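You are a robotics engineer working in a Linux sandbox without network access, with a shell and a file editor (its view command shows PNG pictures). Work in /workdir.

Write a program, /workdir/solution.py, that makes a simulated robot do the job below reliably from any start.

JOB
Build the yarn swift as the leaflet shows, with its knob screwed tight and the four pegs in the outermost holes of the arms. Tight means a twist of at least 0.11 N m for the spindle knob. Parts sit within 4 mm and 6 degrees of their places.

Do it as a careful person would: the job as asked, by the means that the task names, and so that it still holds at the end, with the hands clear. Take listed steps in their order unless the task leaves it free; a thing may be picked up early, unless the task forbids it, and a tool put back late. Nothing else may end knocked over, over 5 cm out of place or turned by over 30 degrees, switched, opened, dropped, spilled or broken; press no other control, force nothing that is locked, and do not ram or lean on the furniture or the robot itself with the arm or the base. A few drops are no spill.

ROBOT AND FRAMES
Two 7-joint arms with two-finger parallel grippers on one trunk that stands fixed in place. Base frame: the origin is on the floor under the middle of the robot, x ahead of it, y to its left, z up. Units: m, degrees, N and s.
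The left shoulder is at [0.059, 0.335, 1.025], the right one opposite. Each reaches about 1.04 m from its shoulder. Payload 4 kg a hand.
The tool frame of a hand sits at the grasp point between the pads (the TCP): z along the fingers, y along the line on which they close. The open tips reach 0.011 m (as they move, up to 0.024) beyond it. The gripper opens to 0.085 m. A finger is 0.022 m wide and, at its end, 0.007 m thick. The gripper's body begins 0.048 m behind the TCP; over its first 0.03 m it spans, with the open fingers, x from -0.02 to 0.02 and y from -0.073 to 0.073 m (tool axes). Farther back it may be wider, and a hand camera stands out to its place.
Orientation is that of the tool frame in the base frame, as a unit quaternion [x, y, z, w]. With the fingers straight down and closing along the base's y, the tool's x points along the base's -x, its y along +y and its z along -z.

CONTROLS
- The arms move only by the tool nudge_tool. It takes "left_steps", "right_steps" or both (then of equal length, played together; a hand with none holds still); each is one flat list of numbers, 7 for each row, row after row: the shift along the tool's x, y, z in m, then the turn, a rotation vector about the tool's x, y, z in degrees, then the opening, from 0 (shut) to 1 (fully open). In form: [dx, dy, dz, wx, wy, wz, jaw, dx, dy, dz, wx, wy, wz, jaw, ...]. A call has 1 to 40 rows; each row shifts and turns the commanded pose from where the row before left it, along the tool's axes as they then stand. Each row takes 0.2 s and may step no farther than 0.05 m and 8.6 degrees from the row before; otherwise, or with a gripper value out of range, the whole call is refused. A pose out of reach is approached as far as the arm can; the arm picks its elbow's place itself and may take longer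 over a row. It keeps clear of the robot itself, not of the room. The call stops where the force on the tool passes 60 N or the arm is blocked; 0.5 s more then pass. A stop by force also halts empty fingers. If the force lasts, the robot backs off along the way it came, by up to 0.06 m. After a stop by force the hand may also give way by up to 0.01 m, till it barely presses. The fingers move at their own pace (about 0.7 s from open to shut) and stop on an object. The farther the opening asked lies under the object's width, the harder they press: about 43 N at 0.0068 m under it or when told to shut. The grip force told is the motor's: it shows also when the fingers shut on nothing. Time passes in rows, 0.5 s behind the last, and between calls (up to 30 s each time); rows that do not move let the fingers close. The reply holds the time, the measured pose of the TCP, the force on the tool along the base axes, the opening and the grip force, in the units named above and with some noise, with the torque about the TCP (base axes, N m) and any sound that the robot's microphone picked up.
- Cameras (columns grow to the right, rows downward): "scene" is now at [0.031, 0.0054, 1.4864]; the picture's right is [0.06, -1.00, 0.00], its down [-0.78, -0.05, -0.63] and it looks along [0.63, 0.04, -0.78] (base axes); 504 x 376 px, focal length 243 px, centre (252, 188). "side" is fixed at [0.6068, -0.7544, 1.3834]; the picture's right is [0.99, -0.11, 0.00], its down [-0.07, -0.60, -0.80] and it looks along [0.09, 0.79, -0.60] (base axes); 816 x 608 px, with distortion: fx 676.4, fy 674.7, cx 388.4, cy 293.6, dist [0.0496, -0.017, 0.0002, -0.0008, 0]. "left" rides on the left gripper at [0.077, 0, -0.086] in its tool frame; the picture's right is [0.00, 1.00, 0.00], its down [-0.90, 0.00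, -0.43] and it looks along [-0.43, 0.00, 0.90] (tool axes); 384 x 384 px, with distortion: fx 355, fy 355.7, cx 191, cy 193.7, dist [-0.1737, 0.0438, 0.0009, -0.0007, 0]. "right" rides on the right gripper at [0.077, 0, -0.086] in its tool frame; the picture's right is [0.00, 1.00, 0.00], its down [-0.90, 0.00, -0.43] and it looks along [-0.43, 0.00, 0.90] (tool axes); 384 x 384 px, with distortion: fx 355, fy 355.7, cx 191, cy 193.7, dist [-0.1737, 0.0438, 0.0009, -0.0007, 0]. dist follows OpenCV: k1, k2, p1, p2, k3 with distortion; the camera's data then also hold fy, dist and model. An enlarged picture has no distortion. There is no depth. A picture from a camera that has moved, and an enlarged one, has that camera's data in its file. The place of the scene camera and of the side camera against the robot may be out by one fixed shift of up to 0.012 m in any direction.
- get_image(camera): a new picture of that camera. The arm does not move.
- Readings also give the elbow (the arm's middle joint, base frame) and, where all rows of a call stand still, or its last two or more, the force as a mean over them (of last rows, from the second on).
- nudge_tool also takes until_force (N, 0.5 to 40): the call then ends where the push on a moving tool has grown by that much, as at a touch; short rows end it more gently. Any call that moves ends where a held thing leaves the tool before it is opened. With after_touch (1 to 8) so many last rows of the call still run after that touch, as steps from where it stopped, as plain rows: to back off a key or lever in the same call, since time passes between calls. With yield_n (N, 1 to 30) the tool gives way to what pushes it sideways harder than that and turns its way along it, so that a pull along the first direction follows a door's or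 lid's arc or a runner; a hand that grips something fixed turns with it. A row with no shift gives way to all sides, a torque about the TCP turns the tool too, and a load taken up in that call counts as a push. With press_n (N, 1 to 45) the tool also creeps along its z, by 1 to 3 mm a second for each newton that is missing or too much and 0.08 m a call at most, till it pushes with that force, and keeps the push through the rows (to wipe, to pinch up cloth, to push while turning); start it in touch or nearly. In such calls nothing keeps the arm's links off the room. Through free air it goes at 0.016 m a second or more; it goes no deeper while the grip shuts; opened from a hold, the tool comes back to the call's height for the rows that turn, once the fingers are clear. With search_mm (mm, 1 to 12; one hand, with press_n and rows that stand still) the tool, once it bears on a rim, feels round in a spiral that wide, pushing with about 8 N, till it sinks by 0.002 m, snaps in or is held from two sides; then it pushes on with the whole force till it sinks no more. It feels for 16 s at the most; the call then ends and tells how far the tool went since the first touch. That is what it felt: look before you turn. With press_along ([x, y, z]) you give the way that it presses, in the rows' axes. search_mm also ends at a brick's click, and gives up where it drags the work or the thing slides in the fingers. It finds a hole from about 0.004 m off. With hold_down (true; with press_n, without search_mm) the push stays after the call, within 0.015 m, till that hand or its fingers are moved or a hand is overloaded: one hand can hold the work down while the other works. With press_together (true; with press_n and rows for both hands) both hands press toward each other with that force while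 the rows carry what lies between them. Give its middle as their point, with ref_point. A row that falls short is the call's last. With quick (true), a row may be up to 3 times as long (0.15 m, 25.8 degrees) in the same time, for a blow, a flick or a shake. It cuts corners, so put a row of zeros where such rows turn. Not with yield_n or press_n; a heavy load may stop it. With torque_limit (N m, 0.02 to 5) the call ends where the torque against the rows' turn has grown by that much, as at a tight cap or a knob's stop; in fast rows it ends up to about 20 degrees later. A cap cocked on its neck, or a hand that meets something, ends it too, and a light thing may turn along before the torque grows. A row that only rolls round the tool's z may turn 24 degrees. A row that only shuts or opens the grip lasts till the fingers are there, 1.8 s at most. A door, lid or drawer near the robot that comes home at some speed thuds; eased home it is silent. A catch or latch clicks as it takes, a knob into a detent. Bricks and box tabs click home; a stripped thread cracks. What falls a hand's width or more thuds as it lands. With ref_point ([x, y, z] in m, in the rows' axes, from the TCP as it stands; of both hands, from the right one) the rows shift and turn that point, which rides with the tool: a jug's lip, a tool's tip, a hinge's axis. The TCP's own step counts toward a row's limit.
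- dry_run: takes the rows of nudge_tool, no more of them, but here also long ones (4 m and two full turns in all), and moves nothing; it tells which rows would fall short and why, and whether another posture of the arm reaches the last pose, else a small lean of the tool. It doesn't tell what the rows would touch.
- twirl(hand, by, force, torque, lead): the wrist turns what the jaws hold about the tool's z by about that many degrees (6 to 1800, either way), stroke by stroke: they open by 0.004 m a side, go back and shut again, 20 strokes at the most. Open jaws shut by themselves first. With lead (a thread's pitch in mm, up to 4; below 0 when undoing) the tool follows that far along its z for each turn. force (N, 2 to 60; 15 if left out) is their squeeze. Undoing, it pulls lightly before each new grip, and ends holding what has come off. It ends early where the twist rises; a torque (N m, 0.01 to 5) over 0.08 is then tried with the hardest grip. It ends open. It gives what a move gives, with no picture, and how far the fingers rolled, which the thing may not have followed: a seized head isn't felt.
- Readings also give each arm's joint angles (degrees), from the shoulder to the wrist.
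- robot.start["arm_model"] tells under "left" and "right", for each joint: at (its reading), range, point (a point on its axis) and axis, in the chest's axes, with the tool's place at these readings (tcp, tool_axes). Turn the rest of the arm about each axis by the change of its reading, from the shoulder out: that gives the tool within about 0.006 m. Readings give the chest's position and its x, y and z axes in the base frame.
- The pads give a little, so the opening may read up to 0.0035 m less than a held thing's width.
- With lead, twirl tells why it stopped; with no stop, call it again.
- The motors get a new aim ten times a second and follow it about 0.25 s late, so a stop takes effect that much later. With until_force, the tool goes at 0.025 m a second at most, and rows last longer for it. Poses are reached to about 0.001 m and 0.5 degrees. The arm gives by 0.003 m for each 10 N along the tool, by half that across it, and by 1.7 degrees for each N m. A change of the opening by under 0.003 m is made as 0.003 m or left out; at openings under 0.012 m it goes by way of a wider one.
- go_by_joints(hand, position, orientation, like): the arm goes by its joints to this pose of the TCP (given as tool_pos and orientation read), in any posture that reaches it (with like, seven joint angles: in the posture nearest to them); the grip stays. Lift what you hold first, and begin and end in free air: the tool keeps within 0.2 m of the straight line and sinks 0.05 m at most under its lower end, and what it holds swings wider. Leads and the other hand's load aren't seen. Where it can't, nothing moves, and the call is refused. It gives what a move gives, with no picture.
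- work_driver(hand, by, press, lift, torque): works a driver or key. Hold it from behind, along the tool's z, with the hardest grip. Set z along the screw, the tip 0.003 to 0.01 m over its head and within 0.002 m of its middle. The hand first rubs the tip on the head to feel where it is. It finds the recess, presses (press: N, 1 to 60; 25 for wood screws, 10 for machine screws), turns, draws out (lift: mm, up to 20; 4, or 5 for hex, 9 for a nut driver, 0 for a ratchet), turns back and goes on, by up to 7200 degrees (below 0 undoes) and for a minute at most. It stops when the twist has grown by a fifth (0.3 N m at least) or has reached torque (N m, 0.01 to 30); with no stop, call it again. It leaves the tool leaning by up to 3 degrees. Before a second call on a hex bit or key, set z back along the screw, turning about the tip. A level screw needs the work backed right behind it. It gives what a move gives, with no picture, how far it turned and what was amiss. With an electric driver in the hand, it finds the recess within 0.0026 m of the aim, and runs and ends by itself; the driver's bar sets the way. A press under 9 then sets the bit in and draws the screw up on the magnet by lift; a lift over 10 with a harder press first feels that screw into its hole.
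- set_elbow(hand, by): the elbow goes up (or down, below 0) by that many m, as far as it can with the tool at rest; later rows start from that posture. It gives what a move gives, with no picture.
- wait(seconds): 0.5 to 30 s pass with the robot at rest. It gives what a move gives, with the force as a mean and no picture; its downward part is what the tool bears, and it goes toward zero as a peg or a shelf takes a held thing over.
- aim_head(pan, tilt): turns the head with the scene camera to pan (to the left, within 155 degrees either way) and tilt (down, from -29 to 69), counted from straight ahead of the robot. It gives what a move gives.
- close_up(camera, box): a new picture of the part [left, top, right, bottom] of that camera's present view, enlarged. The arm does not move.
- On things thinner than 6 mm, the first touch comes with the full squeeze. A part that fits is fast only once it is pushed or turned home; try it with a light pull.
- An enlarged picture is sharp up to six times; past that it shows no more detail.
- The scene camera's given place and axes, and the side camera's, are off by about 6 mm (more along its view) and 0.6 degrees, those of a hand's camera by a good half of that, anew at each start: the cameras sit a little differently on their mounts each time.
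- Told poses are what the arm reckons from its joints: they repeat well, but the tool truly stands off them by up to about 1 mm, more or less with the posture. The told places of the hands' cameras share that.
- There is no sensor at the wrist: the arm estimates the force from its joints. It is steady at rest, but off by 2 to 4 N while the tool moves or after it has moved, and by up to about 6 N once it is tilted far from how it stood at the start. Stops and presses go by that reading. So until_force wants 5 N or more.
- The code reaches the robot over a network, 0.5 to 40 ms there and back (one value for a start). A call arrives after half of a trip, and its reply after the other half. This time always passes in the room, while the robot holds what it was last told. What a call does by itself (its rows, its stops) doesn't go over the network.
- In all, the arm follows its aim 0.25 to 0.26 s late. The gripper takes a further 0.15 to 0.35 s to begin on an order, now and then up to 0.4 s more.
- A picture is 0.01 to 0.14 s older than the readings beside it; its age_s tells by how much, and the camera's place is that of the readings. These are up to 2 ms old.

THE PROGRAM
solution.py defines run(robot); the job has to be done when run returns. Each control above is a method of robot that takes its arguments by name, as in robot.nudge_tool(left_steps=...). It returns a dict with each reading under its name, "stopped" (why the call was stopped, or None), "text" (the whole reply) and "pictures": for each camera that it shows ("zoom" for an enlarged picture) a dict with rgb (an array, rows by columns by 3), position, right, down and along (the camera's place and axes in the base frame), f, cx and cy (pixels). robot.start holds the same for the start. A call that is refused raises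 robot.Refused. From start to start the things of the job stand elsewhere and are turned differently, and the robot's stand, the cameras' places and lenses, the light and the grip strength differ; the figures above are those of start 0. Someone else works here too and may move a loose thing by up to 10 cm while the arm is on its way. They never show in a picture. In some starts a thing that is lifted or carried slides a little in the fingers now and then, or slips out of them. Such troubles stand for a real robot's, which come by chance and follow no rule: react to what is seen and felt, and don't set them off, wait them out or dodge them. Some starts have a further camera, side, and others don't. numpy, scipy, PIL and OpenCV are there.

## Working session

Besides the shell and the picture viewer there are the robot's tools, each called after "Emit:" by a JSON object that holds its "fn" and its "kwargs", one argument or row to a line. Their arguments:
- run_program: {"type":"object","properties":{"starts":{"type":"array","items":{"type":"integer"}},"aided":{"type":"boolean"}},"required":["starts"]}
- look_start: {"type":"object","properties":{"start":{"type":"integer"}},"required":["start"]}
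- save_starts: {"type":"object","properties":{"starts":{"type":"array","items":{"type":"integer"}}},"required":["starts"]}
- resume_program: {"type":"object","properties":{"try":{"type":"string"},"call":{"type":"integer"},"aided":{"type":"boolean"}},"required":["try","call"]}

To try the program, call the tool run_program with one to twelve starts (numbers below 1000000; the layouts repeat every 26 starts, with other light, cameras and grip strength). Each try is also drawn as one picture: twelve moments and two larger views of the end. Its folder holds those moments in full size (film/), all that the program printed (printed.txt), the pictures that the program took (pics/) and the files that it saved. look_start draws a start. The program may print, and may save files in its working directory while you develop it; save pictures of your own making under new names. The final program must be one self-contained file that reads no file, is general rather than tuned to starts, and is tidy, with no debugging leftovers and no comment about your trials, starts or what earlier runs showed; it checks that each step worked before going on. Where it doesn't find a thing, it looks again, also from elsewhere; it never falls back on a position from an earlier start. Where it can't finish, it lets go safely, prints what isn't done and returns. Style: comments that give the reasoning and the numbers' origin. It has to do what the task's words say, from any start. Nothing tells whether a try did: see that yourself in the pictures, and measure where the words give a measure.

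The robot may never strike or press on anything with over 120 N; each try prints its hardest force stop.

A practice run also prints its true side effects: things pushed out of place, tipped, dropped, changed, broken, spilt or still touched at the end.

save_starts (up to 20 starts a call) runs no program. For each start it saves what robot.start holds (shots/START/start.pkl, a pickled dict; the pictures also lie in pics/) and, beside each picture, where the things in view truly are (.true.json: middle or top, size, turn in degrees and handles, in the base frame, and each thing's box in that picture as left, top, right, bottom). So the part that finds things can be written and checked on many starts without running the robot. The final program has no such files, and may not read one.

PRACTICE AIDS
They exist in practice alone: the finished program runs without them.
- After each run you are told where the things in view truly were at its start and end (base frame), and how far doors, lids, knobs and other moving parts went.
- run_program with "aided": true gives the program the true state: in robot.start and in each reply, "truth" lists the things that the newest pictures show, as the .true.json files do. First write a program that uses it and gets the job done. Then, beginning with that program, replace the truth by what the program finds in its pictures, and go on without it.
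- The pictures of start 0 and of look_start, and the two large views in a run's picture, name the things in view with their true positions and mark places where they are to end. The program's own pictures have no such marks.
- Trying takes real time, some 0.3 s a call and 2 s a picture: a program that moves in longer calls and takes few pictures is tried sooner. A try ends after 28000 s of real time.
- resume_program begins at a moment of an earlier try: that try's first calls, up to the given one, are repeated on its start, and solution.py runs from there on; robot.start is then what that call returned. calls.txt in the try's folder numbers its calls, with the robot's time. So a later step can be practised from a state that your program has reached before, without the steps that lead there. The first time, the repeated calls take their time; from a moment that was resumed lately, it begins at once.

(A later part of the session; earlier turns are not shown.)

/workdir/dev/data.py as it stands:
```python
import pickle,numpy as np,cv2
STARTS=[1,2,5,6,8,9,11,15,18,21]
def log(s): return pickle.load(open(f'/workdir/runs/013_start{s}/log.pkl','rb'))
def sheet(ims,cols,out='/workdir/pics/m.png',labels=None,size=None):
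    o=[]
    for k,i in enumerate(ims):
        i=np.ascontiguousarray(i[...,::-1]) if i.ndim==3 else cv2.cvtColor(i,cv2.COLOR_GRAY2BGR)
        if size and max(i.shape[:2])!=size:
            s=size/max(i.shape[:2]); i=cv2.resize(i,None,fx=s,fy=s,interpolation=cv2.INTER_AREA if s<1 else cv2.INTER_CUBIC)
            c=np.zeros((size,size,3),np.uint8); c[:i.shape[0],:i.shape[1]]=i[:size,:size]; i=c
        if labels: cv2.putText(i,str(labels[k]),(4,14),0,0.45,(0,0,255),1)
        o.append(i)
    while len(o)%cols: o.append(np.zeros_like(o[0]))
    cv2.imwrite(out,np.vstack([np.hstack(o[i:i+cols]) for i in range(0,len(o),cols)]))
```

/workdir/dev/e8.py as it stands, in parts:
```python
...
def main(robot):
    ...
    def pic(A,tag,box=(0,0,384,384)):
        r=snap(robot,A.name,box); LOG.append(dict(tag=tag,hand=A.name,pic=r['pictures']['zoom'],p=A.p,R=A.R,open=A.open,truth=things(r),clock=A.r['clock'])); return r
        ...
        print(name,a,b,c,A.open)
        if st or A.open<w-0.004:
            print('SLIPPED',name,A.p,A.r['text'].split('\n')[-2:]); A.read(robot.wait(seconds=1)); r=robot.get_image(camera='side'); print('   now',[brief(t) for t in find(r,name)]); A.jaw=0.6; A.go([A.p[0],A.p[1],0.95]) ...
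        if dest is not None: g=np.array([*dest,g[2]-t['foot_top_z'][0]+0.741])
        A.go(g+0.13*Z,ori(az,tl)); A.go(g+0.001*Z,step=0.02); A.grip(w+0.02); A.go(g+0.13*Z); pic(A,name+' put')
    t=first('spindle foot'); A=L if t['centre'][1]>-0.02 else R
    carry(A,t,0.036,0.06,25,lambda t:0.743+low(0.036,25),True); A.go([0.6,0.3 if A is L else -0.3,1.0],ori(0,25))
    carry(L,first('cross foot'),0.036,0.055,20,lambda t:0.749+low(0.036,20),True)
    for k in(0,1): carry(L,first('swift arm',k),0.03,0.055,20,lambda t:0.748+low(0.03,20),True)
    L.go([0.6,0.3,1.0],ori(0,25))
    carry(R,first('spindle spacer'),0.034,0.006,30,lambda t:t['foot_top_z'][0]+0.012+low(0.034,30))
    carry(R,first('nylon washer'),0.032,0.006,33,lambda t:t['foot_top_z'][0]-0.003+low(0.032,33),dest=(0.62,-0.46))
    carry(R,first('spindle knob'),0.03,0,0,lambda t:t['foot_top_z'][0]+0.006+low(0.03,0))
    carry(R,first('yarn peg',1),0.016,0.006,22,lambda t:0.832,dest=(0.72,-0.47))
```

View /workdir/pics/m.png

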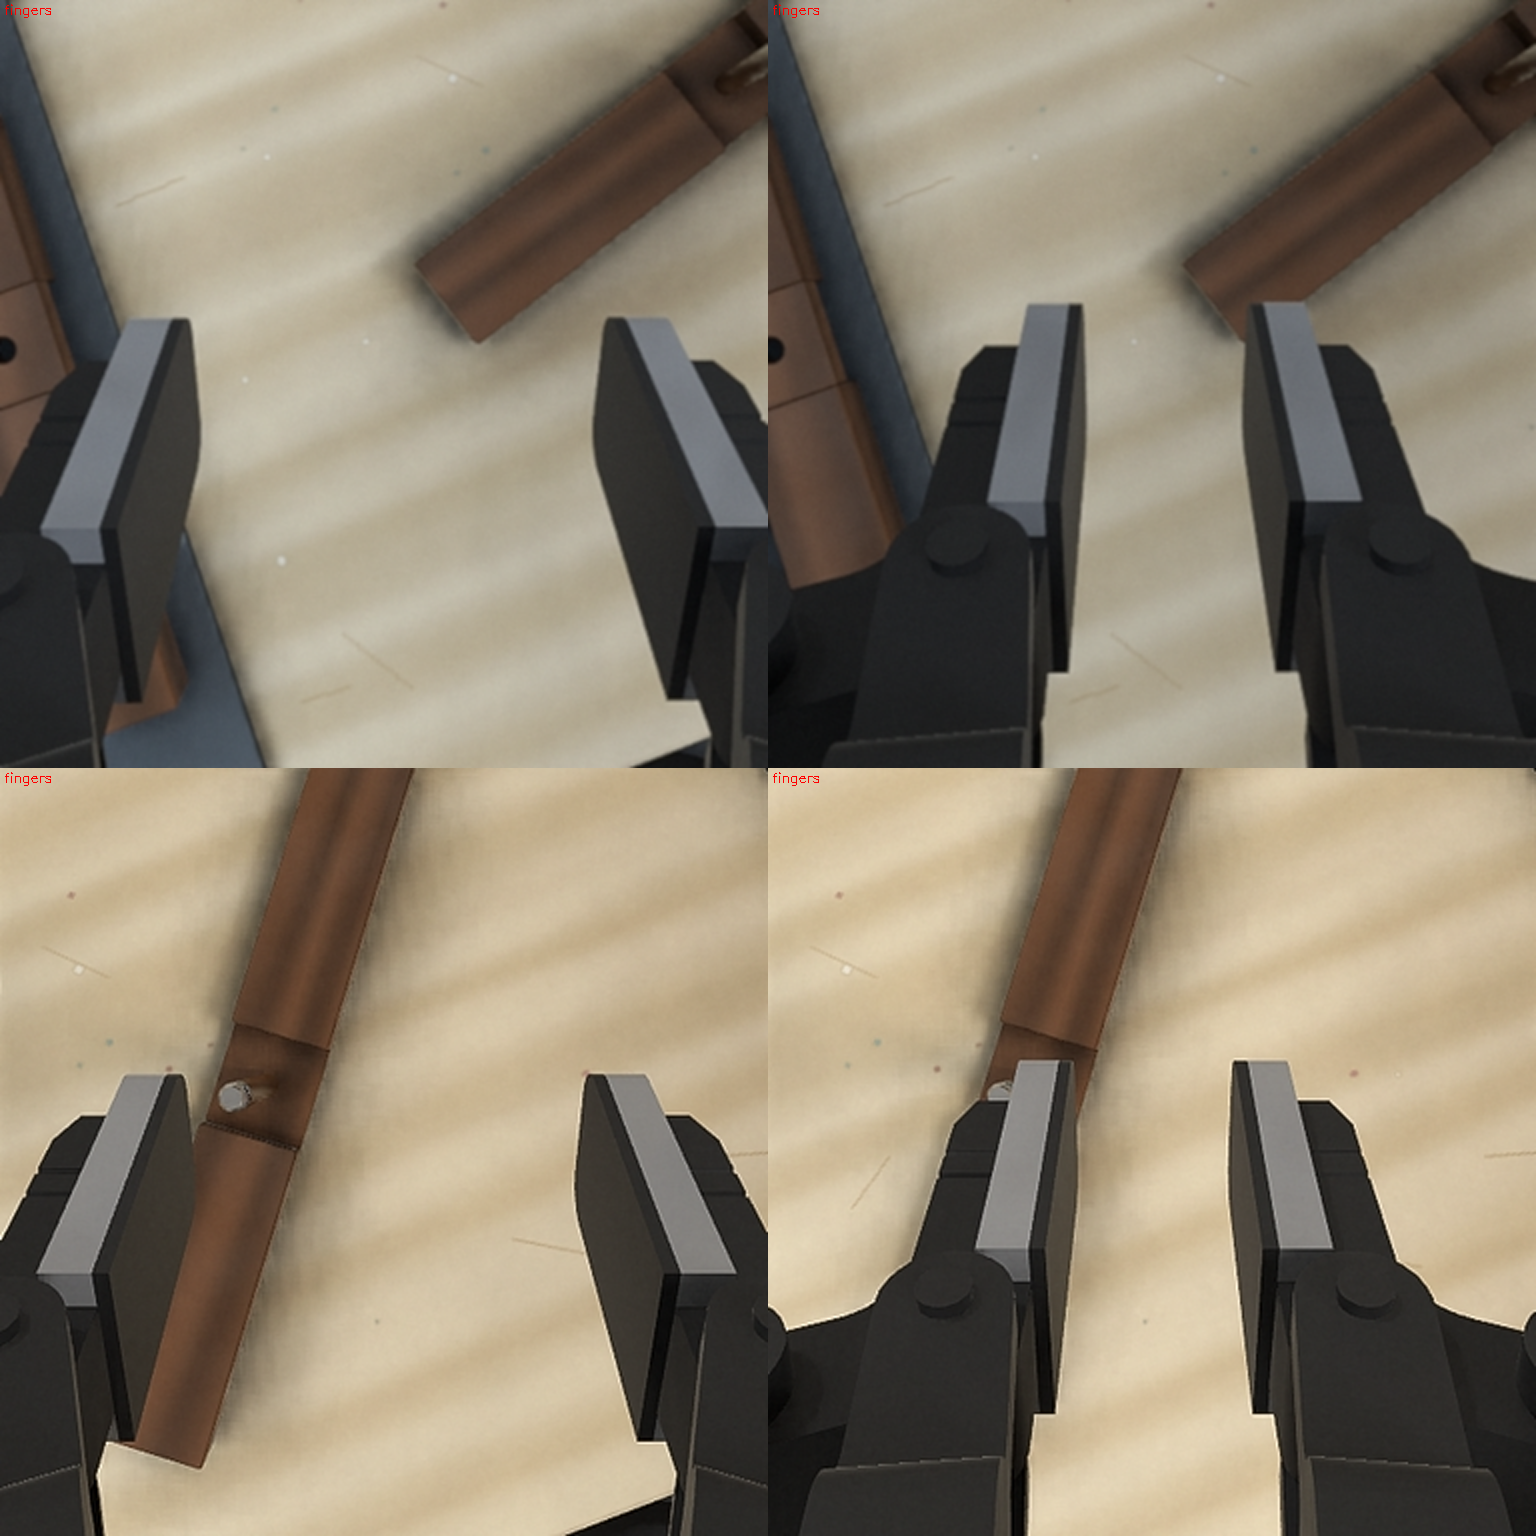

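```bash
mkdir -p /workdir/src && cd /workdir/dev && cat > v0.py <<'E'
import numpy as np, cv2
from scipy.spatial.transform import Rotation
np.set_printoptions(precision=4,suppress=True,linewidth=170)
X,Y,Z=np.eye(3)
def rot(v): return Rotation.from_rotvec(v,degrees=True).as_matrix()
def reach(w): return 0.024-0.0572+np.sqrt(0.0572**2-(w/2-0.006)**2)
CAM=np.array([0.077,0,-0.086])
a=np.radians(25.5)
CAMR=np.column_stack([Y,[-np.cos(a),0,-np.sin(a)],[-np.sin(a),0,np.cos(a)]])
class View:
    def __init__(s,pic,p,R,opening,mount=np.zeros(6),mode=0):
        s.rgb=pic['rgb'].astype(np.float32); s.f=pic['f']; s.c=np.array([pic['cx'],pic['cy']])-0.5; s.opening=opening
        told=np.column_stack([pic['right'],pic['down'],pic['along']])
        s.R=told@CAMR.T
        s.p=np.array(p) if mode==0 else pic['position']-s.R@CAM
        s.eye=s.p+s.R@(CAM+mount[:3]); s.axes=s.R@rot(mount[3:])@CAMR
    def project(s,P):
        q=(np.asarray(P)-s.eye)@s.axes
        return s.f*q[...,:2]/np.maximum(q[...,2:],1e-3)+s.c
def line(a,b,out,sign,n):
    a,b=np.array(a,float),np.array(b,float); t=(np.arange(n)[:,None]+0.5)/n
    return np.column_stack([a+t*(b-a),np.tile(b-a,(n,1))/np.linalg.norm(b-a),np.tile(out,(n,1)),np.full(n,sign)])
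def circle(c,r,sign,n,a0=0,a1=360):
    a=np.radians(a0+(np.arange(n)+0.5)/n*(a1-a0)); u=np.column_stack([np.cos(a),np.sin(a),0*a])
    return np.column_stack([c+r*u,np.cross(Z,u),u,np.full(n,sign)])
def placed(E,p,R):
    return np.column_stack([E[:,:3]@R.T+p,E[:,3:6]@R.T,E[:,6:9]@R.T,E[:,9]])
def profiles(v,E,span):
    uv=v.project(E[:,:3]); t=v.project(E[:,:3]+1e-4*E[:,3:6])-uv; t/=np.linalg.norm(t,axis=1,keepdims=True)+1e-12
    n=t[:,::-1]*[1,-1]; n*=np.sign(((v.project(E[:,:3]+1e-4*E[:,6:9])-uv)*n).sum(1))[:,None]
    k=np.arange(-span-1,span+1.1,0.5)
    prof=0
    for j in(-1.5,0,1.5):
        q=(uv[:,None]+k[None,:,None]*n[:,None]+j*t[:,None]).astype(np.float32)
        prof=prof+cv2.remap(v.rgb,q[...,0],q[...,1],cv2.INTER_CUBIC,borderMode=cv2.BORDER_REPLICATE)/3
    g=prof[:,4:]-prof[:,:-4]; lev=(prof[:,4:]+prof[:,:-4]).mean(2)/2
    s=np.where(E[:,9:]==0,np.linalg.norm(g,axis=2)/1.73,np.maximum(g.mean(2)*E[:,9:],0))
    ok=((uv>2)&(uv<np.array(v.rgb.shape[1::-1])-3)).all(1)
    return uv,n,s*ok[:,None],lev,ok
def fit(views,model,x0,sigma,span=8,search=None,dbg=None):
    x0=np.array(x0,float); sigma=np.array(sigma,float); x=x0.copy(); rng=np.random.default_rng(0)
    for it,win in enumerate((2.0,1.5,1.0,1.0)):
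        sp=span if it==0 else 4
        S=[];J=[];UV=[];N=[];OK=[];LV=[]
        for v in views:
            uv,n,s,lev,ok=profiles(v,model(x,v),sp)
            J.append(np.column_stack([((v.project(model(x+0.01*d,v)[:,:3])-uv)*n).sum(1)*100 for d in np.diag(sigma)]))
            S.append(s);UV.append(uv);N.append(n);OK.append(ok);LV.append(lev)
        S,J,UV,N,OK,LV=[np.concatenate(a) for a in(S,J,UV,N,OK,LV)]
        k=np.arange(-sp,sp+0.1,0.5); u0=(x-x0)/sigma; u=np.zeros(len(x)); i=np.arange(len(S))
        if it==0:
            C=np.minimum(S/(LV+20),0.25); wid=np.ones(len(x)) if search is None else np.array(search,float)
            for r in range(5):
                blur=max(0.7,np.median(np.linalg.norm(J*wid,axis=1))*0.12)
                B=cv2.GaussianBlur(C.astype(np.float32),(0,1),blur*2)
                U=u+rng.standard_normal((1500,len(x)))*wid; U[0]=u
                idx=np.rint((U@J.T+sp)*2).astype(int); ins=(idx>=0)&(idx<len(k))
                sc=(B[i,np.clip(idx,0,len(k)-1)]*ins).sum(1)
                u=U[sc.argmax()]; wid=wid*0.45
        pred=J@u
        j=(S*np.exp(-0.5*((k-pred[:,None])/(1.5*win))**2)).argmax(1)
        for _ in range(4):
            j=np.clip(j,1,len(k)-2); j=j+(S[i,j+1]>np.maximum(S[i,j],S[i,j-1]))-1*(S[i,j-1]>np.maximum(S[i,j],S[i,j+1]))
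        j=np.clip(j,1,len(k)-2)
        a,b,c=S[i,j-1],S[i,j],S[i,j+1]
        d=k[j]+0.25*np.clip((c-a)/np.maximum(2*b-a-c,1e-6),-1,1)
        w0=np.clip(b/(LV[i,j]+20)/0.15,0,1)**2
        for _ in range(6):
            w=w0/(1+((d-J@u)/(0.5*win))**2)**2/0.5**2
            H=J.T@(J*w[:,None])+np.eye(len(x))
            u=np.linalg.solve(H,J.T@(w*d)-u0)
        x=x+u*sigma
    r=d-J@u; good=(abs(r)<1)&(w0>0.25)
    if dbg is not None: dbg.update(uv=UV+N*d[:,None],good=good,r=r,ok=OK,sd=np.sqrt(np.diag(np.linalg.inv(H)))*sigma,rms=np.sqrt(np.mean(r[good]**2)) if good.any() else 9)
    return x,good.sum()/max(OK.sum(),1)
def draw(v,dbg,sl=slice(None),k=2):
    im=cv2.resize(v.rgb.astype(np.uint8),None,fx=k,fy=k,interpolation=cv2.INTER_CUBIC)
    for p,g in zip(dbg['uv'][sl],dbg['good'][sl]):
        if abs(p).max()<2000: cv2.circle(im,tuple(np.rint((p+0.5)*k-0.5).astype(int).tolist()),1,(0,255,0) if g else (255,0,0),-1)
    return im
E
cat > t1.py <<'E'
from v0 import *; from data import *; import time
def pads(w,g):
    e=reach(w); E=[]
    for s in(1,-1):
        yi,yo,y0=s*(w/2+g[0]),s*(w/2+g[1]),s*(w/2+g[4]); b=e-g[2]
        E+=[line([.011,yi,e-.002],[.011,yi,b+.002],-s*Y,-1,20),line([.011,yo,e-.02],[.011,yo,b+.004],s*Y,-1,10),
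            line([.011,yi+s*.0008,e],[.011,yo-s*.0008,e],Z,0,6),line([.011,yi+s*.0008,b],[.011,yo-s*.0008,b],-Z,-1,6),
            line([-g[3],y0,e-.005],[-g[3],y0,b+.001],-X,1,20),line([-g[3],y0+s*.0005,b],[-g[3],y0+s*.003,b],-Z,1,5)]
    return np.vstack(E)
G=np.array([0.0015,0.007,0.0375,0.011,0])
def model(x,v):
    E=pads(v.opening,x[6:] if len(x)>6 else G); Rm=rot(x[3:6])
    return placed(placed(E,-CAM-x[:3],np.eye(3)),v.eye,v.R@Rm.T)
if __name__=='__main__':
  ims=[];res=[]
  for s in STARTS:
    L=log(s)
    for h in('left','right'):
        es=[e for e in L if e['hand']==h and e['tag']=='fingers']
        vs=[View(e['pic'],e['p'],e['R'],e['open']) for e in es]; d={}; t=time.time()
        x,q=fit(vs[:1],model,np.zeros(6),[.003]*3+[.3]*3,span=40,search=[1,1,1,0,0,0],dbg=d)
        x2,q=fit(vs,model,np.r_[x,G],[.003]*3+[.3]*3+[.001,.001,.001,.001,.0005],span=4,search=np.zeros(11),dbg=d)
        print(s,h[0],(x2[:3]*1000).round(1),x2[3:6].round(2),(x2[6:]*1000).round(2),'%.2f %.2f'%(q,d['rms']),'%.2f'%(time.time()-t)); res.append(x2)
        if len(ims)<2: ims.append(draw(vs[0],d,slice(0,len(d['uv'])//2)))
  print(np.mean(res,0),np.std(res,0)); sheet(ims,2)
E
python3 t1.py
```

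```text
1 l [ 1.3 -1.7 -0.4] [ 0.09 -0.29  0.19] [ 1.67  6.72 38.12 11.02  0.09] 0.77 0.15 0.09
1 r [-1.4  1.1  1.3] [ 0.23 -0.26 -0.09] [ 1.61  6.68 37.48 11.02  0.05] 0.90 0.10 0.09
2 l [-3.1 -3.  -3.8] [-0.38  0.23 -0.07] [ 1.51  6.65 37.55 11.    0.05] 0.62 0.17 0.08
2 r [-0.6 -0.3  2.7] [-0.25  0.11  0.39] [ 1.49  6.58 37.46 10.92 -0.03] 0.93 0.14 0.08
5 l [-1.8  2.4 -1.8] [ 0.12 -0.14 -0.01] [ 1.47  6.52 37.37 11.14 -0.03] 0.76 0.19 0.09
5 r [ 0.9 -1.9 -2.1] [ 0.11 -0.06 -0.04] [ 1.66  6.72 37.36 11.01  0.11] 0.90 0.11 0.08
6 l [-3.4 -3.2 -1.5] [-0.22  0.13  0.19] [ 1.48  6.55 37.44 10.86 -0.03] 0.66 0.15 0.09
6 r [0.5 2.9 3.2] [-0.02  0.23 -0.1 ] [ 1.65  6.74 37.36 10.96  0.15] 0.90 0.14 0.09
8 l [-0.6 -0.7  6.6] [ 0.26  0.29 -0.05] [ 1.46  6.65 36.6  10.81  0.02] 0.90 0.17 0.08
8 r [-0.8 -0.3 -0.3] [ 0.38 -0.22 -0.33] [ 1.82  6.97 37.37 11.19  0.28] 0.90 0.10 0.08
9 l [-3.8 -3.  -2. ] [-0.17 -0.06  0.03] [ 1.67  6.74 37.44 11.07  0.11] 0.88 0.13 0.08
9 r [-0.5  1.6 -2.6] [ 0.02 -0.08 -0.17] [ 1.62  6.68 37.74 11.09  0.06] 0.69 0.14 0.08
11 l [-2.  -0.2 -0.1] [0.14 0.02 0.13] [ 1.49  6.51 38.18 10.93 -0.08] 0.89 0.10 0.08
11 r [-2.4 -0.8  4.7] [-0.28  0.54 -0.25] [ 1.42  6.45 37.27 10.95 -0.12] 0.82 0.16 0.08
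15 l [-2.1 -0.6  2.8] [0.12 0.26 0.06] [ 1.54  6.57 37.46 10.96 -0.01] 0.89 0.09 0.09
15 r [-3.7  3.6  0.8] [-0.18  0.4  -0.11] [ 1.48  6.5  37.45 10.93 -0.08] 0.90 0.11 0.09
18 l [ 2.5 -1.2 -1.1] [ 0.07 -0.13 -0.17] [ 1.51  6.59 37.61 10.94 -0.03] 0.89 0.10 0.08
18 r [ 0.2  0.5 -2.4] [ 0.02 -0.01  0.05] [ 1.46  6.55 37.53 10.92 -0.06] 0.89 0.05 0.08
21 l [-5.   2.   2.2] [ 0.09  0.4  -0.08] [ 1.56  6.6  37.57 10.98 -0.01] 0.89 0.07 0.08
21 r [-2.9  0.7  2.7] [ 0.28 -0.44  0.38] [ 1.52  6.57 37.57 10.98 -0.03] 0.89 0.10 0.08
[-0.0014 -0.0001  0.0004  0.0229  0.0462 -0.0015  0.0016  0.0066  0.0375  0.011   0.    ] [0.0019 0.0019 0.0027 0.2025 0.2543 0.1839 0.0001 0.0001 0.0003 0.0001 0.0001]
```

View /workdir/pics/m.png

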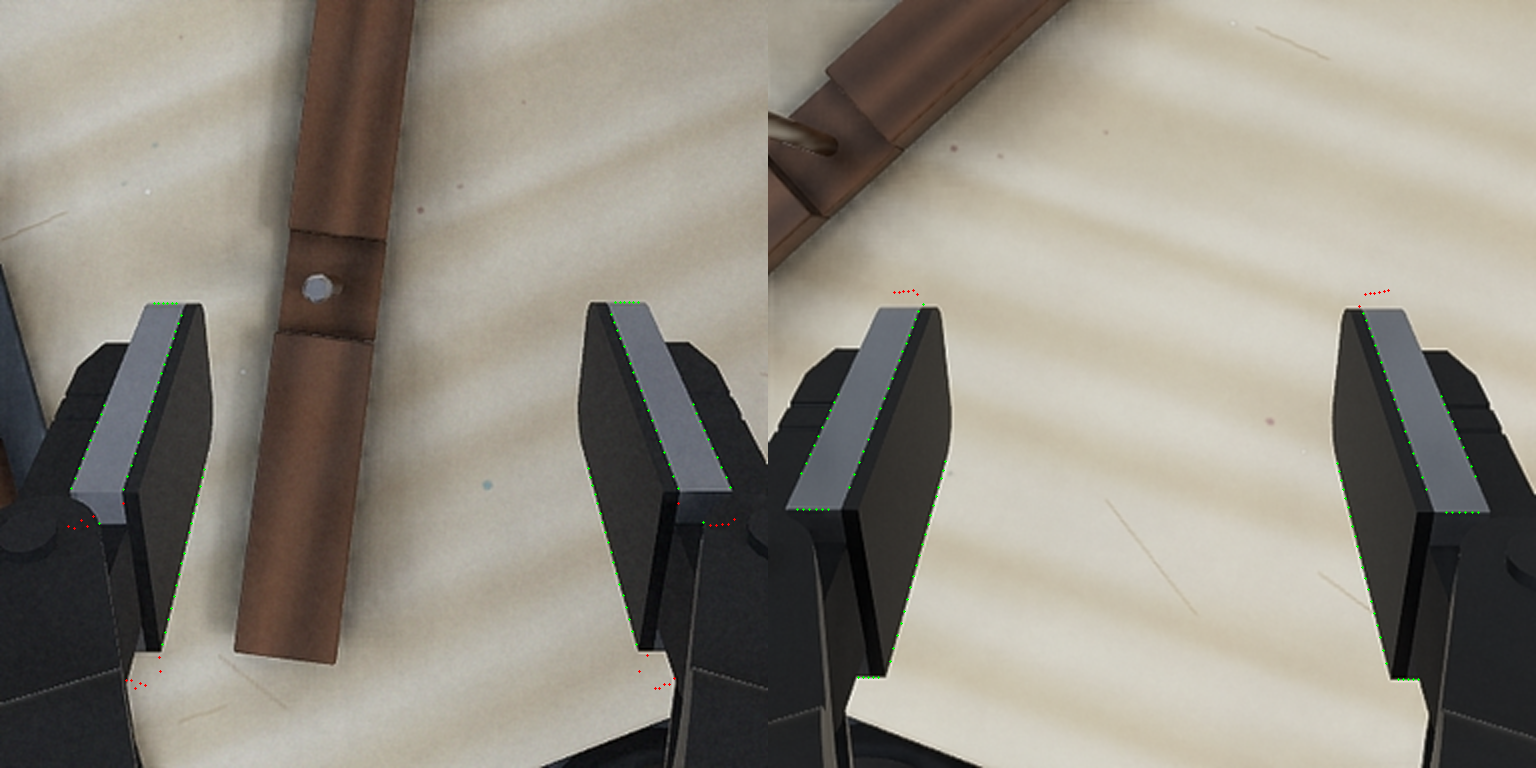

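```bash
cd /workdir/dev && sed -i 's/G=np.array(\[0.0015,0.007,0.0375,0.011,0\])/G=np.array([0.0015,0.0066,0.0345,0.011,0])/' t1.py && python3 t1.py
```

```text
1 l [ 1.1 -1.6 -0.7] [ 0.08 -0.12  0.21] [ 1.67  6.72 34.09 10.99  0.08] 0.92 0.14 0.10
1 r [-1.6  1.1  4.5] [ 0.23 -0.08 -0.08] [ 1.63  6.69 34.09 10.94  0.04] 0.99 0.07 0.09
2 l [-3.2 -2.9 -0.5] [-0.36  0.29 -0.08] [ 1.51  6.66 34.59 10.97  0.05] 0.66 0.14 0.09
2 r [-0.7 -0.3  2.6] [-0.26  0.19  0.4 ] [ 1.49  6.58 34.41 10.96 -0.02] 0.78 0.14 0.08
5 l [-1.6  2.4 -1.7] [ 0.11 -0.24 -0.  ] [ 1.47  6.54 33.69 10.98 -0.06] 0.92 0.15 0.08
5 r [ 0.9 -1.9  1.4] [ 0.12 -0.05 -0.05] [ 1.66  6.72 33.93 11.01  0.11] 0.99 0.10 0.08
6 l [-3.4 -3.2 -1.4] [-0.23  0.08  0.2 ] [ 1.48  6.55 34.72 10.88 -0.02] 0.66 0.15 0.09
6 r [0.4 2.9 2.3] [-0.03  0.32 -0.09] [ 1.66  6.75 34.38 10.94  0.15] 0.74 0.08 0.09
8 l [-0.7 -0.7  6.7] [ 0.25  0.36 -0.03] [ 1.46  6.65 34.12 10.82  0.02] 0.75 0.11 0.08
8 r [-0.8 -0.3  2.8] [ 0.39 -0.24 -0.34] [ 1.83  6.97 34.2  11.19  0.28] 0.99 0.08 0.08
9 l [-3.8 -3.  -2.1] [-0.17 -0.03  0.03] [ 1.67  6.75 34.45 11.09  0.12] 0.73 0.13 0.08
9 r [-0.5  1.6 -0.3] [ 0.02 -0.07 -0.18] [ 1.62  6.68 34.13 11.06  0.05] 0.71 0.10 0.08
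11 l [-2.  -0.2  4.4] [0.14 0.02 0.13] [ 1.49  6.51 33.7  10.93 -0.08] 0.99 0.10 0.08
11 r [-2.4 -0.8  4.6] [-0.3   0.54 -0.24] [ 1.42  6.46 33.7  10.88 -0.14] 0.99 0.13 0.08
15 l [-2.  -0.6  6.6] [0.12 0.23 0.06] [ 1.54  6.57 33.64 10.97 -0.01] 0.99 0.09 0.08
15 r [-3.6  3.6  4.5] [-0.19  0.36 -0.09] [ 1.48  6.5  33.8  10.94 -0.07] 1.00 0.12 0.08
18 l [ 2.5 -1.2  2.7] [ 0.07 -0.15 -0.18] [ 1.52  6.59 33.82 10.94 -0.02] 0.99 0.14 0.08
18 r [0.2 0.5 1.3] [ 0.02 -0.    0.06] [ 1.46  6.55 33.84 10.92 -0.06] 0.99 0.05 0.08
21 l [-4.8  2.  -2.4] [ 0.1   0.27 -0.08] [ 1.55  6.6  34.61 11.04  0.01] 0.69 0.14 0.08
21 r [-2.9  0.7  6.4] [ 0.28 -0.45  0.37] [ 1.52  6.57 33.83 10.99 -0.03] 0.99 0.10 0.09
[-0.0014 -0.0001  0.0021  0.02    0.0616  0.0006  0.0016  0.0066  0.0341  0.011   0.    ] [0.0018 0.0019 0.0029 0.2032 0.2444 0.184  0.0001 0.0001 0.0003 0.0001 0.0001]
```

```bash
cd /workdir/dev && cat > t1.py <<'E'
from v0 import *; from data import *; import time,pickle
def pads(w,g):
    e=reach(w); E=[]; w=w+g[0]
    for s in(1,-1):
        yi,yo,y0=s*(w/2+0.0015),s*(w/2+0.0066),s*(w/2); b=e-0.0375; tip=e-g[1]
        E+=[line([.011,yi,e-.007],[.011,yi,b+.002],-s*Y,-1,20),line([.011,yo,e-.02],[.011,yo,b+.004],s*Y,-1,10),
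            line([.011,yi+s*.0008,tip],[.011,yo-s*.0008,tip],Z,0,8),line([.011,yi+s*.0008,b],[.011,yo-s*.0008,b],-Z,-1,6),
            line([-.011,y0,e-.007],[-.011,y0,b+.001],-X,1,20),line([-.011,y0+s*.0005,b],[-.011,y0+s*.003,b],-Z,1,6)]
    return np.vstack(E)
G=np.array([0.0,0.004])
def model(x,v):
    E=pads(v.opening,x[6:] if len(x)>6 else G); Rm=rot(x[3:6])
    return placed(placed(E,-CAM-x[:3],np.eye(3)),v.eye,v.R@Rm.T)
if __name__=='__main__':
  ims=[];res={}
  for s in STARTS:
    L=log(s)
    for h in('left','right'):
        es=[e for e in L if e['hand']==h and e['tag']=='fingers']
        vs=[View(e['pic'],e['p'],e['R'],e['open']) for e in es]; d={}; t=time.time()
        x,q=fit(vs[:1],model,np.zeros(6),[.003]*3+[.3]*3,span=40,search=[1,1,1,0,0,0],dbg=d)
        x2,q=fit(vs,model,np.r_[x,G],[.003]*3+[.3]*3+[.0003,.001],span=4,search=np.zeros(8),dbg=d)
        print(s,h[0],(x[:3]*1000).round(1),x[3:].round(2),'|',(x2[:3]*1000).round(1),x2[3:6].round(2),(x2[6:]*1000).round(2),'%.2f %.2f'%(q,d['rms'])); res[s,h]=x2
        if len(ims)<2: ims.append(draw(vs[0],d,slice(0,len(d['uv'])//2)))
  r=list(res.values()); print(np.mean(r,0),np.std(r,0),d['sd']); sheet(ims,2); pickle.dump(res,open('mount.pkl','wb'))
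E
python3 t1.py
```

```text
1 l [ 1.3 -1.7 -3.4] [ 0.05 -0.49  0.2 ] | [ 1.3 -1.7 -3.8] [ 0.05 -0.3   0.18] [0.21 3.59] 0.93 0.18
1 r [-1.3  1.1  1.7] [ 0.22 -0.43 -0.09] | [-1.4  1.1  1.4] [ 0.23 -0.31 -0.09] [0.11 3.66] 0.99 0.13
2 l [-3.2 -2.8 -0.6] [-0.32  0.22 -0.  ] | [-3.4 -2.9 -1.2] [-0.36  0.41 -0.07] [0.08 3.68] 0.67 0.14
2 r [-0.4 -0.3  2.8] [-0.25 -0.05  0.36] | [-0.4 -0.3  2.8] [-0.25 -0.    0.4 ] [-0.02  4.08] 0.99 0.17
5 l [-1.3  2.3 -5.4] [ 0.12 -0.38 -0.03] | [-1.4  2.4 -5.4] [ 0.12 -0.33  0.  ] [-0.1  3.9] 0.93 0.18
5 r [ 0.9 -1.9 -1.6] [ 0.11 -0.3  -0.04] | [ 0.9 -1.9 -2.1] [ 0.11 -0.1  -0.05] [0.23 3.65] 0.99 0.14
6 l [-3.1 -3.2  4.6] [-0.2  -0.07  0.18] | [-3.2 -3.2  4.5] [-0.21 -0.02  0.2 ] [-0.    3.99] 0.96 0.17
6 r [0.2 2.9 3.5] [-0.03  0.15 -0.1 ] | [0.6 2.9 3.1] [-0.02  0.18 -0.09] [0.31 3.84] 0.99 0.13
8 l [-0.1 -0.7  6.2] [ 0.25 -0.13 -0.06] | [-0.2 -0.6  6. ] [ 0.28 -0.03 -0.04] [0.02 3.87] 0.98 0.28
8 r [-1.3 -0.3  0.6] [ 0.37 -0.44 -0.34] | [-1.2 -0.4 -0.3] [ 0.37 -0.09 -0.37] [0.51 3.27] 0.99 0.20
9 l [-4.  -2.9 -1.6] [-0.15 -0.15  0.07] | [-3.9 -3.  -2. ] [-0.18 -0.04  0.04] [0.22 3.63] 0.96 0.19
9 r [-0.6  1.6  2.5] [-0.02 -0.17 -0.15] | [-0.5  1.5  2.3] [-0.01 -0.11 -0.18] [0.11 3.55] 0.99 0.20
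11 l [-1.6 -0.2  0.7] [ 0.13 -0.19  0.13] | [-1.8 -0.2  0.8] [ 0.14 -0.14  0.13] [-0.11  3.94] 0.99 0.16
11 r [-1.9 -0.7  0.8] [-0.27  0.35 -0.22] | [-2.  -0.8  1. ] [-0.3   0.33 -0.24] [-0.2   3.97] 0.99 0.17
15 l [-1.9 -0.6  3. ] [0.12 0.09 0.04] | [-1.9 -0.6  2.9] [0.13 0.15 0.06] [0.01 3.93] 0.99 0.13
15 r [-3.3  3.7  0.8] [-0.16  0.2  -0.1 ] | [-3.4  3.7  0.9] [-0.18  0.24 -0.07] [-0.11  3.83] 1.00 0.18
18 l [ 2.8 -1.1 -0.6] [ 0.08 -0.39 -0.16] | [ 2.6 -1.2 -0.8] [ 0.07 -0.27 -0.18] [-0.02  3.8 ] 0.99 0.15
18 r [ 0.6  0.4 -2.2] [ 0.02 -0.19  0.04] | [ 0.4  0.5 -2.2] [ 0.02 -0.16  0.06] [-0.09  3.8 ] 0.99 0.06
21 l [-4.8  2.   2.5] [ 0.09  0.22 -0.06] | [-4.9  2.   2.4] [ 0.09  0.29 -0.1 ] [0.02 3.8 ] 0.99 0.16
21 r [-2.9  0.6  2.8] [ 0.27 -0.47  0.36] | [-2.8  0.7  2.9] [ 0.28 -0.52  0.36] [-0.03  3.75] 0.99 0.12
[-0.0013 -0.0001  0.0007  0.0186 -0.0419 -0.0024  0.0001  0.0038] [0.0019 0.0019 0.0028 0.2023 0.2408 0.1852 0.0002 0.0002] [0.0001 0.0001 0.0001 0.044  0.0844 0.038  0.     0.0001]
```

```bash
cd /workdir/dev && cat > t2.py <<'E'
from t1 import *
M=pickle.load(open('mount.pkl','rb'))
def pads2(w,g):
    e=reach(w)+g[5]*(w<0.03); E=[]; w=w+g[0]
    for s in(1,-1):
        yi,yo,y0=s*(w/2+g[2]),s*(w/2+g[3]),s*(w/2); b=e-0.0375; tip=e-g[1]
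        E+=[line([.011,yi,e-.007],[.011,yi,b+.002],-s*Y,-1,20),line([.011,yo,e-.02],[.011,yo,b+.004],s*Y,-1,10),
            line([.011,yi+s*.0008,tip],[.011,yo-s*.0008,tip],Z,0,8),line([.011,yi+s*.0008,b],[.011,yo-s*.0008,b],-Z,-1,6),
            line([-g[4],y0,e-.007],[-g[4],y0,b+.001],-X,1,20),line([-g[4],y0+s*.0005,b],[-g[4],y0+s*.003,b],-Z,1,6)]
    return np.vstack(E)
def model2(x,v):
    E=pads2(v.opening,x[6:]); Rm=rot(x[3:6])
    return placed(placed(E,-CAM-x[:3],np.eye(3)),v.eye,v.R@Rm.T)
res={}
for s in STARTS:
    L=log(s)
    for h in('left','right'):
        es=[e for e in L if e['hand']==h and e['tag']=='fingers']
        vs=[View(e['pic'],e['p'],e['R'],e['open']) for e in es]; best=None
        for dz in(-.004,0,.004):
            d={}; x0=np.r_[M[s,h][:3]+dz*Z,0,0,0,0,.0038,.0015,.0066,.011,0]
            x2,q=fit(vs,model2,x0,[.003]*3+[.3]*3+[.0003,.001,.0003,.0003,.0003,.0003],span=14,search=[.3]*3+[0]*9,dbg=d)
            if best is None or q>best[1]: best=x2,q,d
        x2,q,d=best; res[s,h]=x2
        print(s,h[0],(x2[:3]*1000).round(1),x2[3:6].round(2),(x2[6:]*1000).round(2),'%.2f %.2f'%(q,d['rms']))
r=list(res.values()); print(np.mean(r,0)*1000,np.std(r,0)*1000,d['sd']*1000,sep='\n'); pickle.dump(res,open('mount2.pkl','wb'))
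E
python3 t2.py
```

```text
1 l [ 1.2 -1.7 -4. ] [ 0.06 -0.21  0.2 ] [ 0.18  3.46  1.58  6.63 11.02  0.07] 0.92 0.10
1 r [-1.5  1.1  1.2] [ 0.23 -0.15 -0.08] [ 0.09  3.47  1.58  6.64 10.97  0.05] 0.99 0.06
2 l [-3.3 -2.9  4. ] [-0.34  0.34 -0.09] [ 0.08  3.85  1.48  6.61 10.97  0.08] 0.96 0.19
2 r [-0.6 -0.3  2.7] [-0.25  0.11  0.39] [-0.05  3.98  1.52  6.61 10.93  0.01] 0.99 0.17
5 l [-1.7  2.4 -5.5] [ 0.11 -0.16 -0.  ] [-0.13  3.73  1.55  6.61 10.95  0.07] 0.93 0.16
5 r [ 0.8 -1.9 -2.3] [ 0.11  0.01 -0.05] [ 0.21  3.52  1.57  6.63 10.97  0.05] 0.99 0.11
6 l [-3.4 -3.2  4.5] [-0.21  0.14  0.19] [-0.05  3.85  1.51  6.58 10.86  0.06] 0.96 0.13
6 r [0.4 2.9 3.1] [-0.03  0.28 -0.08] [ 0.29  3.76  1.52  6.6  10.91  0.11] 0.99 0.07
8 l [-0.5 -0.7  5.8] [ 0.26  0.23 -0.05] [ 0.05  3.65  1.44  6.62 10.85  0.06] 0.97 0.18
8 r [-0.9 -0.3 -0.6] [ 0.38 -0.11 -0.34] [ 0.55  3.19  1.56  6.7  11.12  0.06] 0.99 0.07
9 l [-3.8 -2.9 -2.1] [-0.16 -0.03  0.05] [ 0.22  3.6   1.56  6.64 11.05  0.06] 0.96 0.14
9 r [-0.5  1.6  2.1] [-0.   -0.05 -0.17] [ 0.1   3.43  1.58  6.64 11.04  0.05] 0.99 0.12
11 l [-2.  -0.3  0.6] [0.13 0.05 0.13] [-0.15  3.76  1.57  6.59 10.94  0.08] 0.99 0.08
11 r [-2.2 -0.8  1. ] [-0.29  0.4  -0.24] [-0.25  3.93  1.54  6.58 10.94  0.05] 0.99 0.15
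15 l [-2.  -0.6  2.8] [0.13 0.24 0.06] [-0.01  3.86  1.55  6.58 10.97  0.07] 0.99 0.06
15 r [-3.5  3.6  0.8] [-0.19  0.33 -0.08] [-0.14  3.75  1.55  6.57 10.95  0.05] 1.00 0.13
18 l [ 2.4 -1.2 -1. ] [ 0.07 -0.08 -0.18] [-0.05  3.61  1.55  6.62 10.92  0.05] 0.99 0.14
18 r [ 0.2  0.5 -2.3] [0.02 0.   0.06] [-0.11  3.66  1.52  6.61 10.92  0.03] 0.99 0.05
21 l [-4.9  2.   2.3] [ 0.09  0.31 -0.09] [ 0.01  3.77  1.56  6.6  11.02  0.06] 0.99 0.12
21 r [-3.   0.7  2.7] [ 0.28 -0.34  0.36] [-0.06  3.57  1.56  6.61 10.94  0.06] 0.99 0.07
[-1.4425 -0.1048  0.7824 19.3485 65.5227 -1.3757  0.0385  3.6694  1.5418  6.614  10.9622  0.0586]
[  1.8603   1.9061   2.8768 197.0596 205.5057 181.555    0.1804   0.1879   0.0347   0.029    0.0622   0.0206]
[  0.1908   0.099    0.1723  42.3779 146.8856  36.7772   0.0483   0.1496   0.0263   0.0289   0.0804   0.0349]
```

```bash
cd /workdir/dev && cat > t3.py <<'E'
from v0 import *; from data import *; import pickle
def pads(w):
    e=reach(w); E=[]
    for s in(1,-1):
        yi,yo,y0=s*(w/2+0.00155),s*(w/2+0.0066),s*(w/2); b=e-0.0375; tip=e-0.0037
        E+=[line([.011,yi,e-.007],[.011,yi,b+.002],-s*Y,-1,20),line([.011,yo,e-.02],[.011,yo,b+.004],s*Y,-1,10),
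            line([.011,yi+s*.0008,tip],[.011,yo-s*.0008,tip],Z,0,10),line([.011,yi+s*.0008,b],[.011,yo-s*.0008,b],-Z,-1,6),
            line([-.011,y0,e-.007],[-.011,y0,b+.001],-X,1,20),line([-.011,y0+s*.0005,b],[-.011,y0+s*.003,b],-Z,1,8)]
    return np.vstack(E)
def calib(vs,x0):
    def model(x,v):
        return placed(placed(pads(v.opening+x[6+vs.index(v)]),-CAM-x[:3],np.eye(3)),v.eye,v.R@rot(x[3:6]).T)
    return fit(vs,model,np.r_[x0,0,0,0,np.zeros(len(vs))],[.003]*3+[.3]*3+[.0002]*len(vs),span=8,search=[.1]*3+[0]*(3+len(vs)))
def bar(L,W,H,up,holes,eye,rh=0.0046):
    E=[]; n=int(L/0.008)//2
    for s in(1,-1):
        z=-H/2 if s*eye[1]>W/2 else H/2
        for e in(1,-1): E.append(line([e*(W/2+.003),s*W/2,z],[e*(L/2-.003),s*W/2,z],s*Y,0,n))
        z=-H/2 if s*eye[0]>L/2 else H/2
        E.append(line([s*L/2,-W/2+.003,z],[s*L/2,W/2-.003,z],s*X,0,6))
    for h in holes: E.append(circle([h,0,0 if up and h==0 else H/2],rh,1,16))
    return np.vstack(E)
if __name__=='__main__':
  M=pickle.load(open('mount2.pkl','rb')); out=[]; MM={}
  for s in STARTS:
    L=log(s)
    for h in('left','right'):
        es=[e for e in L if e['hand']==h and e['tag']=='fingers']
        x,q=calib([View(e['pic'],e['p'],e['R'],e['open']) for e in es],M[s,h][:3]); MM[s,h]=x[:6]
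    for e in L:
        if e['hand']!='left' or not any(k in e['tag'] for k in('over','far','near')): continue
        for t in e['truth']:
            if t['name'] not in('swift arm',) or t['tilt'] not in(0,180): continue
            if e['tag']=='over' and e['p'][1]<0.2: continue
            if e['tag']!='over' and (abs(t['centre'][1]-e['p'][1])>0.02 or 'arm' not in e['tag']): continue
            row=[]
            for mode in(0,1):
                v=View(e['pic'],e['p'],e['R'],e['open'],MM[s,'left'],mode); d={}
                def model(x,v):
                    R=rot(x[3]*Z); return placed(bar(.34,.03+x[4],.018,t['tilt']==0,[0,.095,.125,.155,-.095,-.125,-.155],(v.eye-x[:3])@R,0.0046+x[5]),x[:3],R)
                c=np.array([*t['centre'][:2],0.755])
                x,q=fit([v],model,[*c,t['yaw'],0,0],[.002,.002,.002,1,.0005,.0005],span=8,dbg=d)
                row+=list((x[:3]-c)*1000)
            out.append((s,e['tag'].split()[-1],row+[x[4]*1000,x[5]*1000,q,d['rms']]))
  pickle.dump(MM,open('mount3.pkl','wb'))
  np.set_printoptions(precision=2)
  for k in('over','far','near'):
    for s in STARTS: 
        r=np.array([o[2] for o in out if o[1]==k and o[0]==s])
        if len(r): print(k,s,len(r),r.mean(0))
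    r=np.array([o[2] for o in out if o[1]==k]); print(k,'mean',r.mean(0),'\n   sd',r.std(0))
E
python3 t3.py
```

```text
over 1 2 [-0.89  0.66 -0.12 -0.16  0.52 -0.47 -0.16  0.04  0.9   0.15]
over 2 2 [-0.72 -0.46 -0.17  0.22 -0.33 -0.74 -0.31 -0.41  1.    0.25]
over 5 2 [-0.36  0.26  0.06 -0.67 -0.93  0.   -0.12 -0.05  0.94  0.21]
over 6 2 [-0.33 -0.48  0.32  0.76  0.   -0.26 -0.23 -0.15  0.98  0.16]
over 8 2 [-1.81  0.76  0.5  -1.33 -0.55  0.49 -0.07 -0.57  0.99  0.22]
over 9 2 [-0.61  0.26  0.78 -0.47  1.16  0.56 -0.04 -0.03  0.93  0.18]
over 11 2 [-0.14 -0.02  0.1   1.1  -0.32 -0.01 -0.29  0.13  0.82  0.19]
over 15 2 [-0.15  0.13  0.79  0.17 -1.29  0.49 -0.1   0.01  0.92  0.15]
over 18 2 [-0.33 -0.33  0.83 -0.96 -1.71  0.79  0.   -0.11  0.9   0.13]
over 21 2 [-0.01  1.37  0.27 -1.95  1.17 -0.04 -0.57  0.04  1.    0.17]
over mean [-0.53  0.21  0.34 -0.33 -0.23  0.08 -0.19 -0.11  0.94  0.18] 
   sd [0.54 0.59 0.42 0.91 0.94 0.51 0.39 0.21 0.09 0.06]
far 1 4 [-0.51  0.35  0.01  0.23 -0.17 -0.31 -0.03  0.26  1.    0.19]
far 2 2 [-0.72 -0.45  0.77  0.27 -0.41  0.5   0.24  0.04  1.    0.21]
far 5 2 [-0.88  0.22 -0.12 -0.73 -1.   -0.32  0.06  0.22  1.    0.21]
far 6 2 [-0.47 -0.72  0.3   1.03 -0.01  0.17  0.17  0.12  1.    0.2 ]
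far 8 2 [-1.34  0.52  1.22 -0.93 -0.5   0.81  0.36 -0.1   1.    0.23]
far 9 4 [-0.24 -0.16  0.58 -0.05  0.95  0.35  0.06  0.2   1.    0.18]
far 11 2 [-0.42 -0.17  0.69  0.46 -0.31  0.74 -0.04  0.28  1.    0.2 ]
far 15 4 [ 0.2  -0.43  0.75  0.52 -1.59  0.42  0.01  0.26  1.    0.2 ]
far 18 2 [-0.19 -0.08  0.89 -1.15 -1.36  0.56  0.08  0.18  1.    0.19]
far 21 2 [-0.11  1.04  0.29 -1.69  0.87 -0.13 -0.02  0.26  1.    0.19]
far mean [-0.4  -0.01  0.52 -0.1  -0.33  0.25  0.07  0.19  1.    0.2 ] 
   sd [0.55 0.57 0.4  0.87 0.93 0.39 0.12 0.11 0.   0.02]
near 1 3 [-1.26  0.79  0.82 -0.99  0.44  0.8  -0.14  0.19  0.81  0.16]
near 2 2 [-0.68 -0.27  0.1   0.45  0.    0.12  0.14 -0.1   0.93  0.22]
near 5 2 [-0.57  0.29  0.73 -0.4  -0.74  0.48 -0.11  0.32  0.93  0.2 ]
near 6 2 [-0.02 -0.94 -0.03  0.96 -0.49 -0.33  0.12 -0.04  0.91  0.19]
near 8 2 [-0.13  0.71  1.66  0.26 -0.45  1.32  0.28 -0.22  0.89  0.16]
near 9 3 [-1.51  0.95  0.75 -1.39  2.04 -0.69  0.16  0.27  0.87  0.2 ]
near 11 2 [-0.01 -0.17  0.49  0.47 -0.6   0.26 -0.04  0.38  0.96  0.27]
near 15 2 [ 0.36 -0.24  0.31  0.34 -1.64 -0.15  0.07  0.07  0.94  0.24]
near 18 2 [-0.39 -0.    0.1  -0.77 -1.3  -0.21  0.1  -0.01  0.93  0.23]
near 21 2 [-0.11  1.12  0.08 -1.59  1.06 -0.18 -0.05  0.26  0.97  0.28]
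near mean [-0.52  0.28  0.53 -0.35 -0.04  0.13  0.05  0.13  0.91  0.21] 
   sd [1.11 0.92 0.54 1.31 1.28 0.89 0.17 0.22 0.08 0.05]
```

```bash
cd /workdir/dev && python3 - <<'E'
from data import *
ims=[];lab=[]
for s in (1,5,9,21):
  for e in log(s):
    if e['tag'].endswith('carried') and any(k in e['tag'] for k in('spacer','washer','knob','peg')): ims.append(e['pic']['rgb']); lab.append(f"{s} {e['tag']}")
sheet(ims,4,labels=lab)
E
ls /workdir/runs/006_start0/pics | head -50 | tr '\n' ' '; ls /workdir/runs/010_start0/pics | tr '\n' ' '
```

```text
052_side.json 052_side.png 055_zoom.json 055_zoom.png 057_zoom.json 057_zoom.png 061_zoom.json 061_zoom.png 063_zoom.json 063_zoom.png 067_zoom.json 067_zoom.png 070_zoom.json 070_zoom.png 073_zoom.json 073_zoom.png 078_zoom.json 078_zoom.png 081_zoom.json 081_zoom.png 084_zoom.json 084_zoom.png 087_zoom.json 087_zoom.png 090_zoom.json 090_zoom.png 092_zoom.json 092_zoom.png 096_zoom.json 096_zoom.png 101_zoom.json 101_zoom.png 104_zoom.json 104_zoom.png 106_zoom.json 106_zoom.png 110_zoom.json 110_zoom.png 112_zoom.json 112_zoom.png 116_zoom.json 116_zoom.png 119_zoom.json 119_zoom.png 122_zoom.json 122_zoom.png 125_zoom.json 125_zoom.png 128_zoom.json 128_zoom.png 132_side.json 132_side.png 135_zoom.json 135_zoom.png 139_zoom.json 139_zoom.png 155_zoom.json 155_zoom.png 157_zoom.json 157_zoom.png 160_zoom.json 160_zoom.png 180_zoom.json 180_zoom.png 183_zoom.json 183_zoom.png 186_zoom.json 186_zoom.png 189_zoom.json 189_zoom.png 
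```

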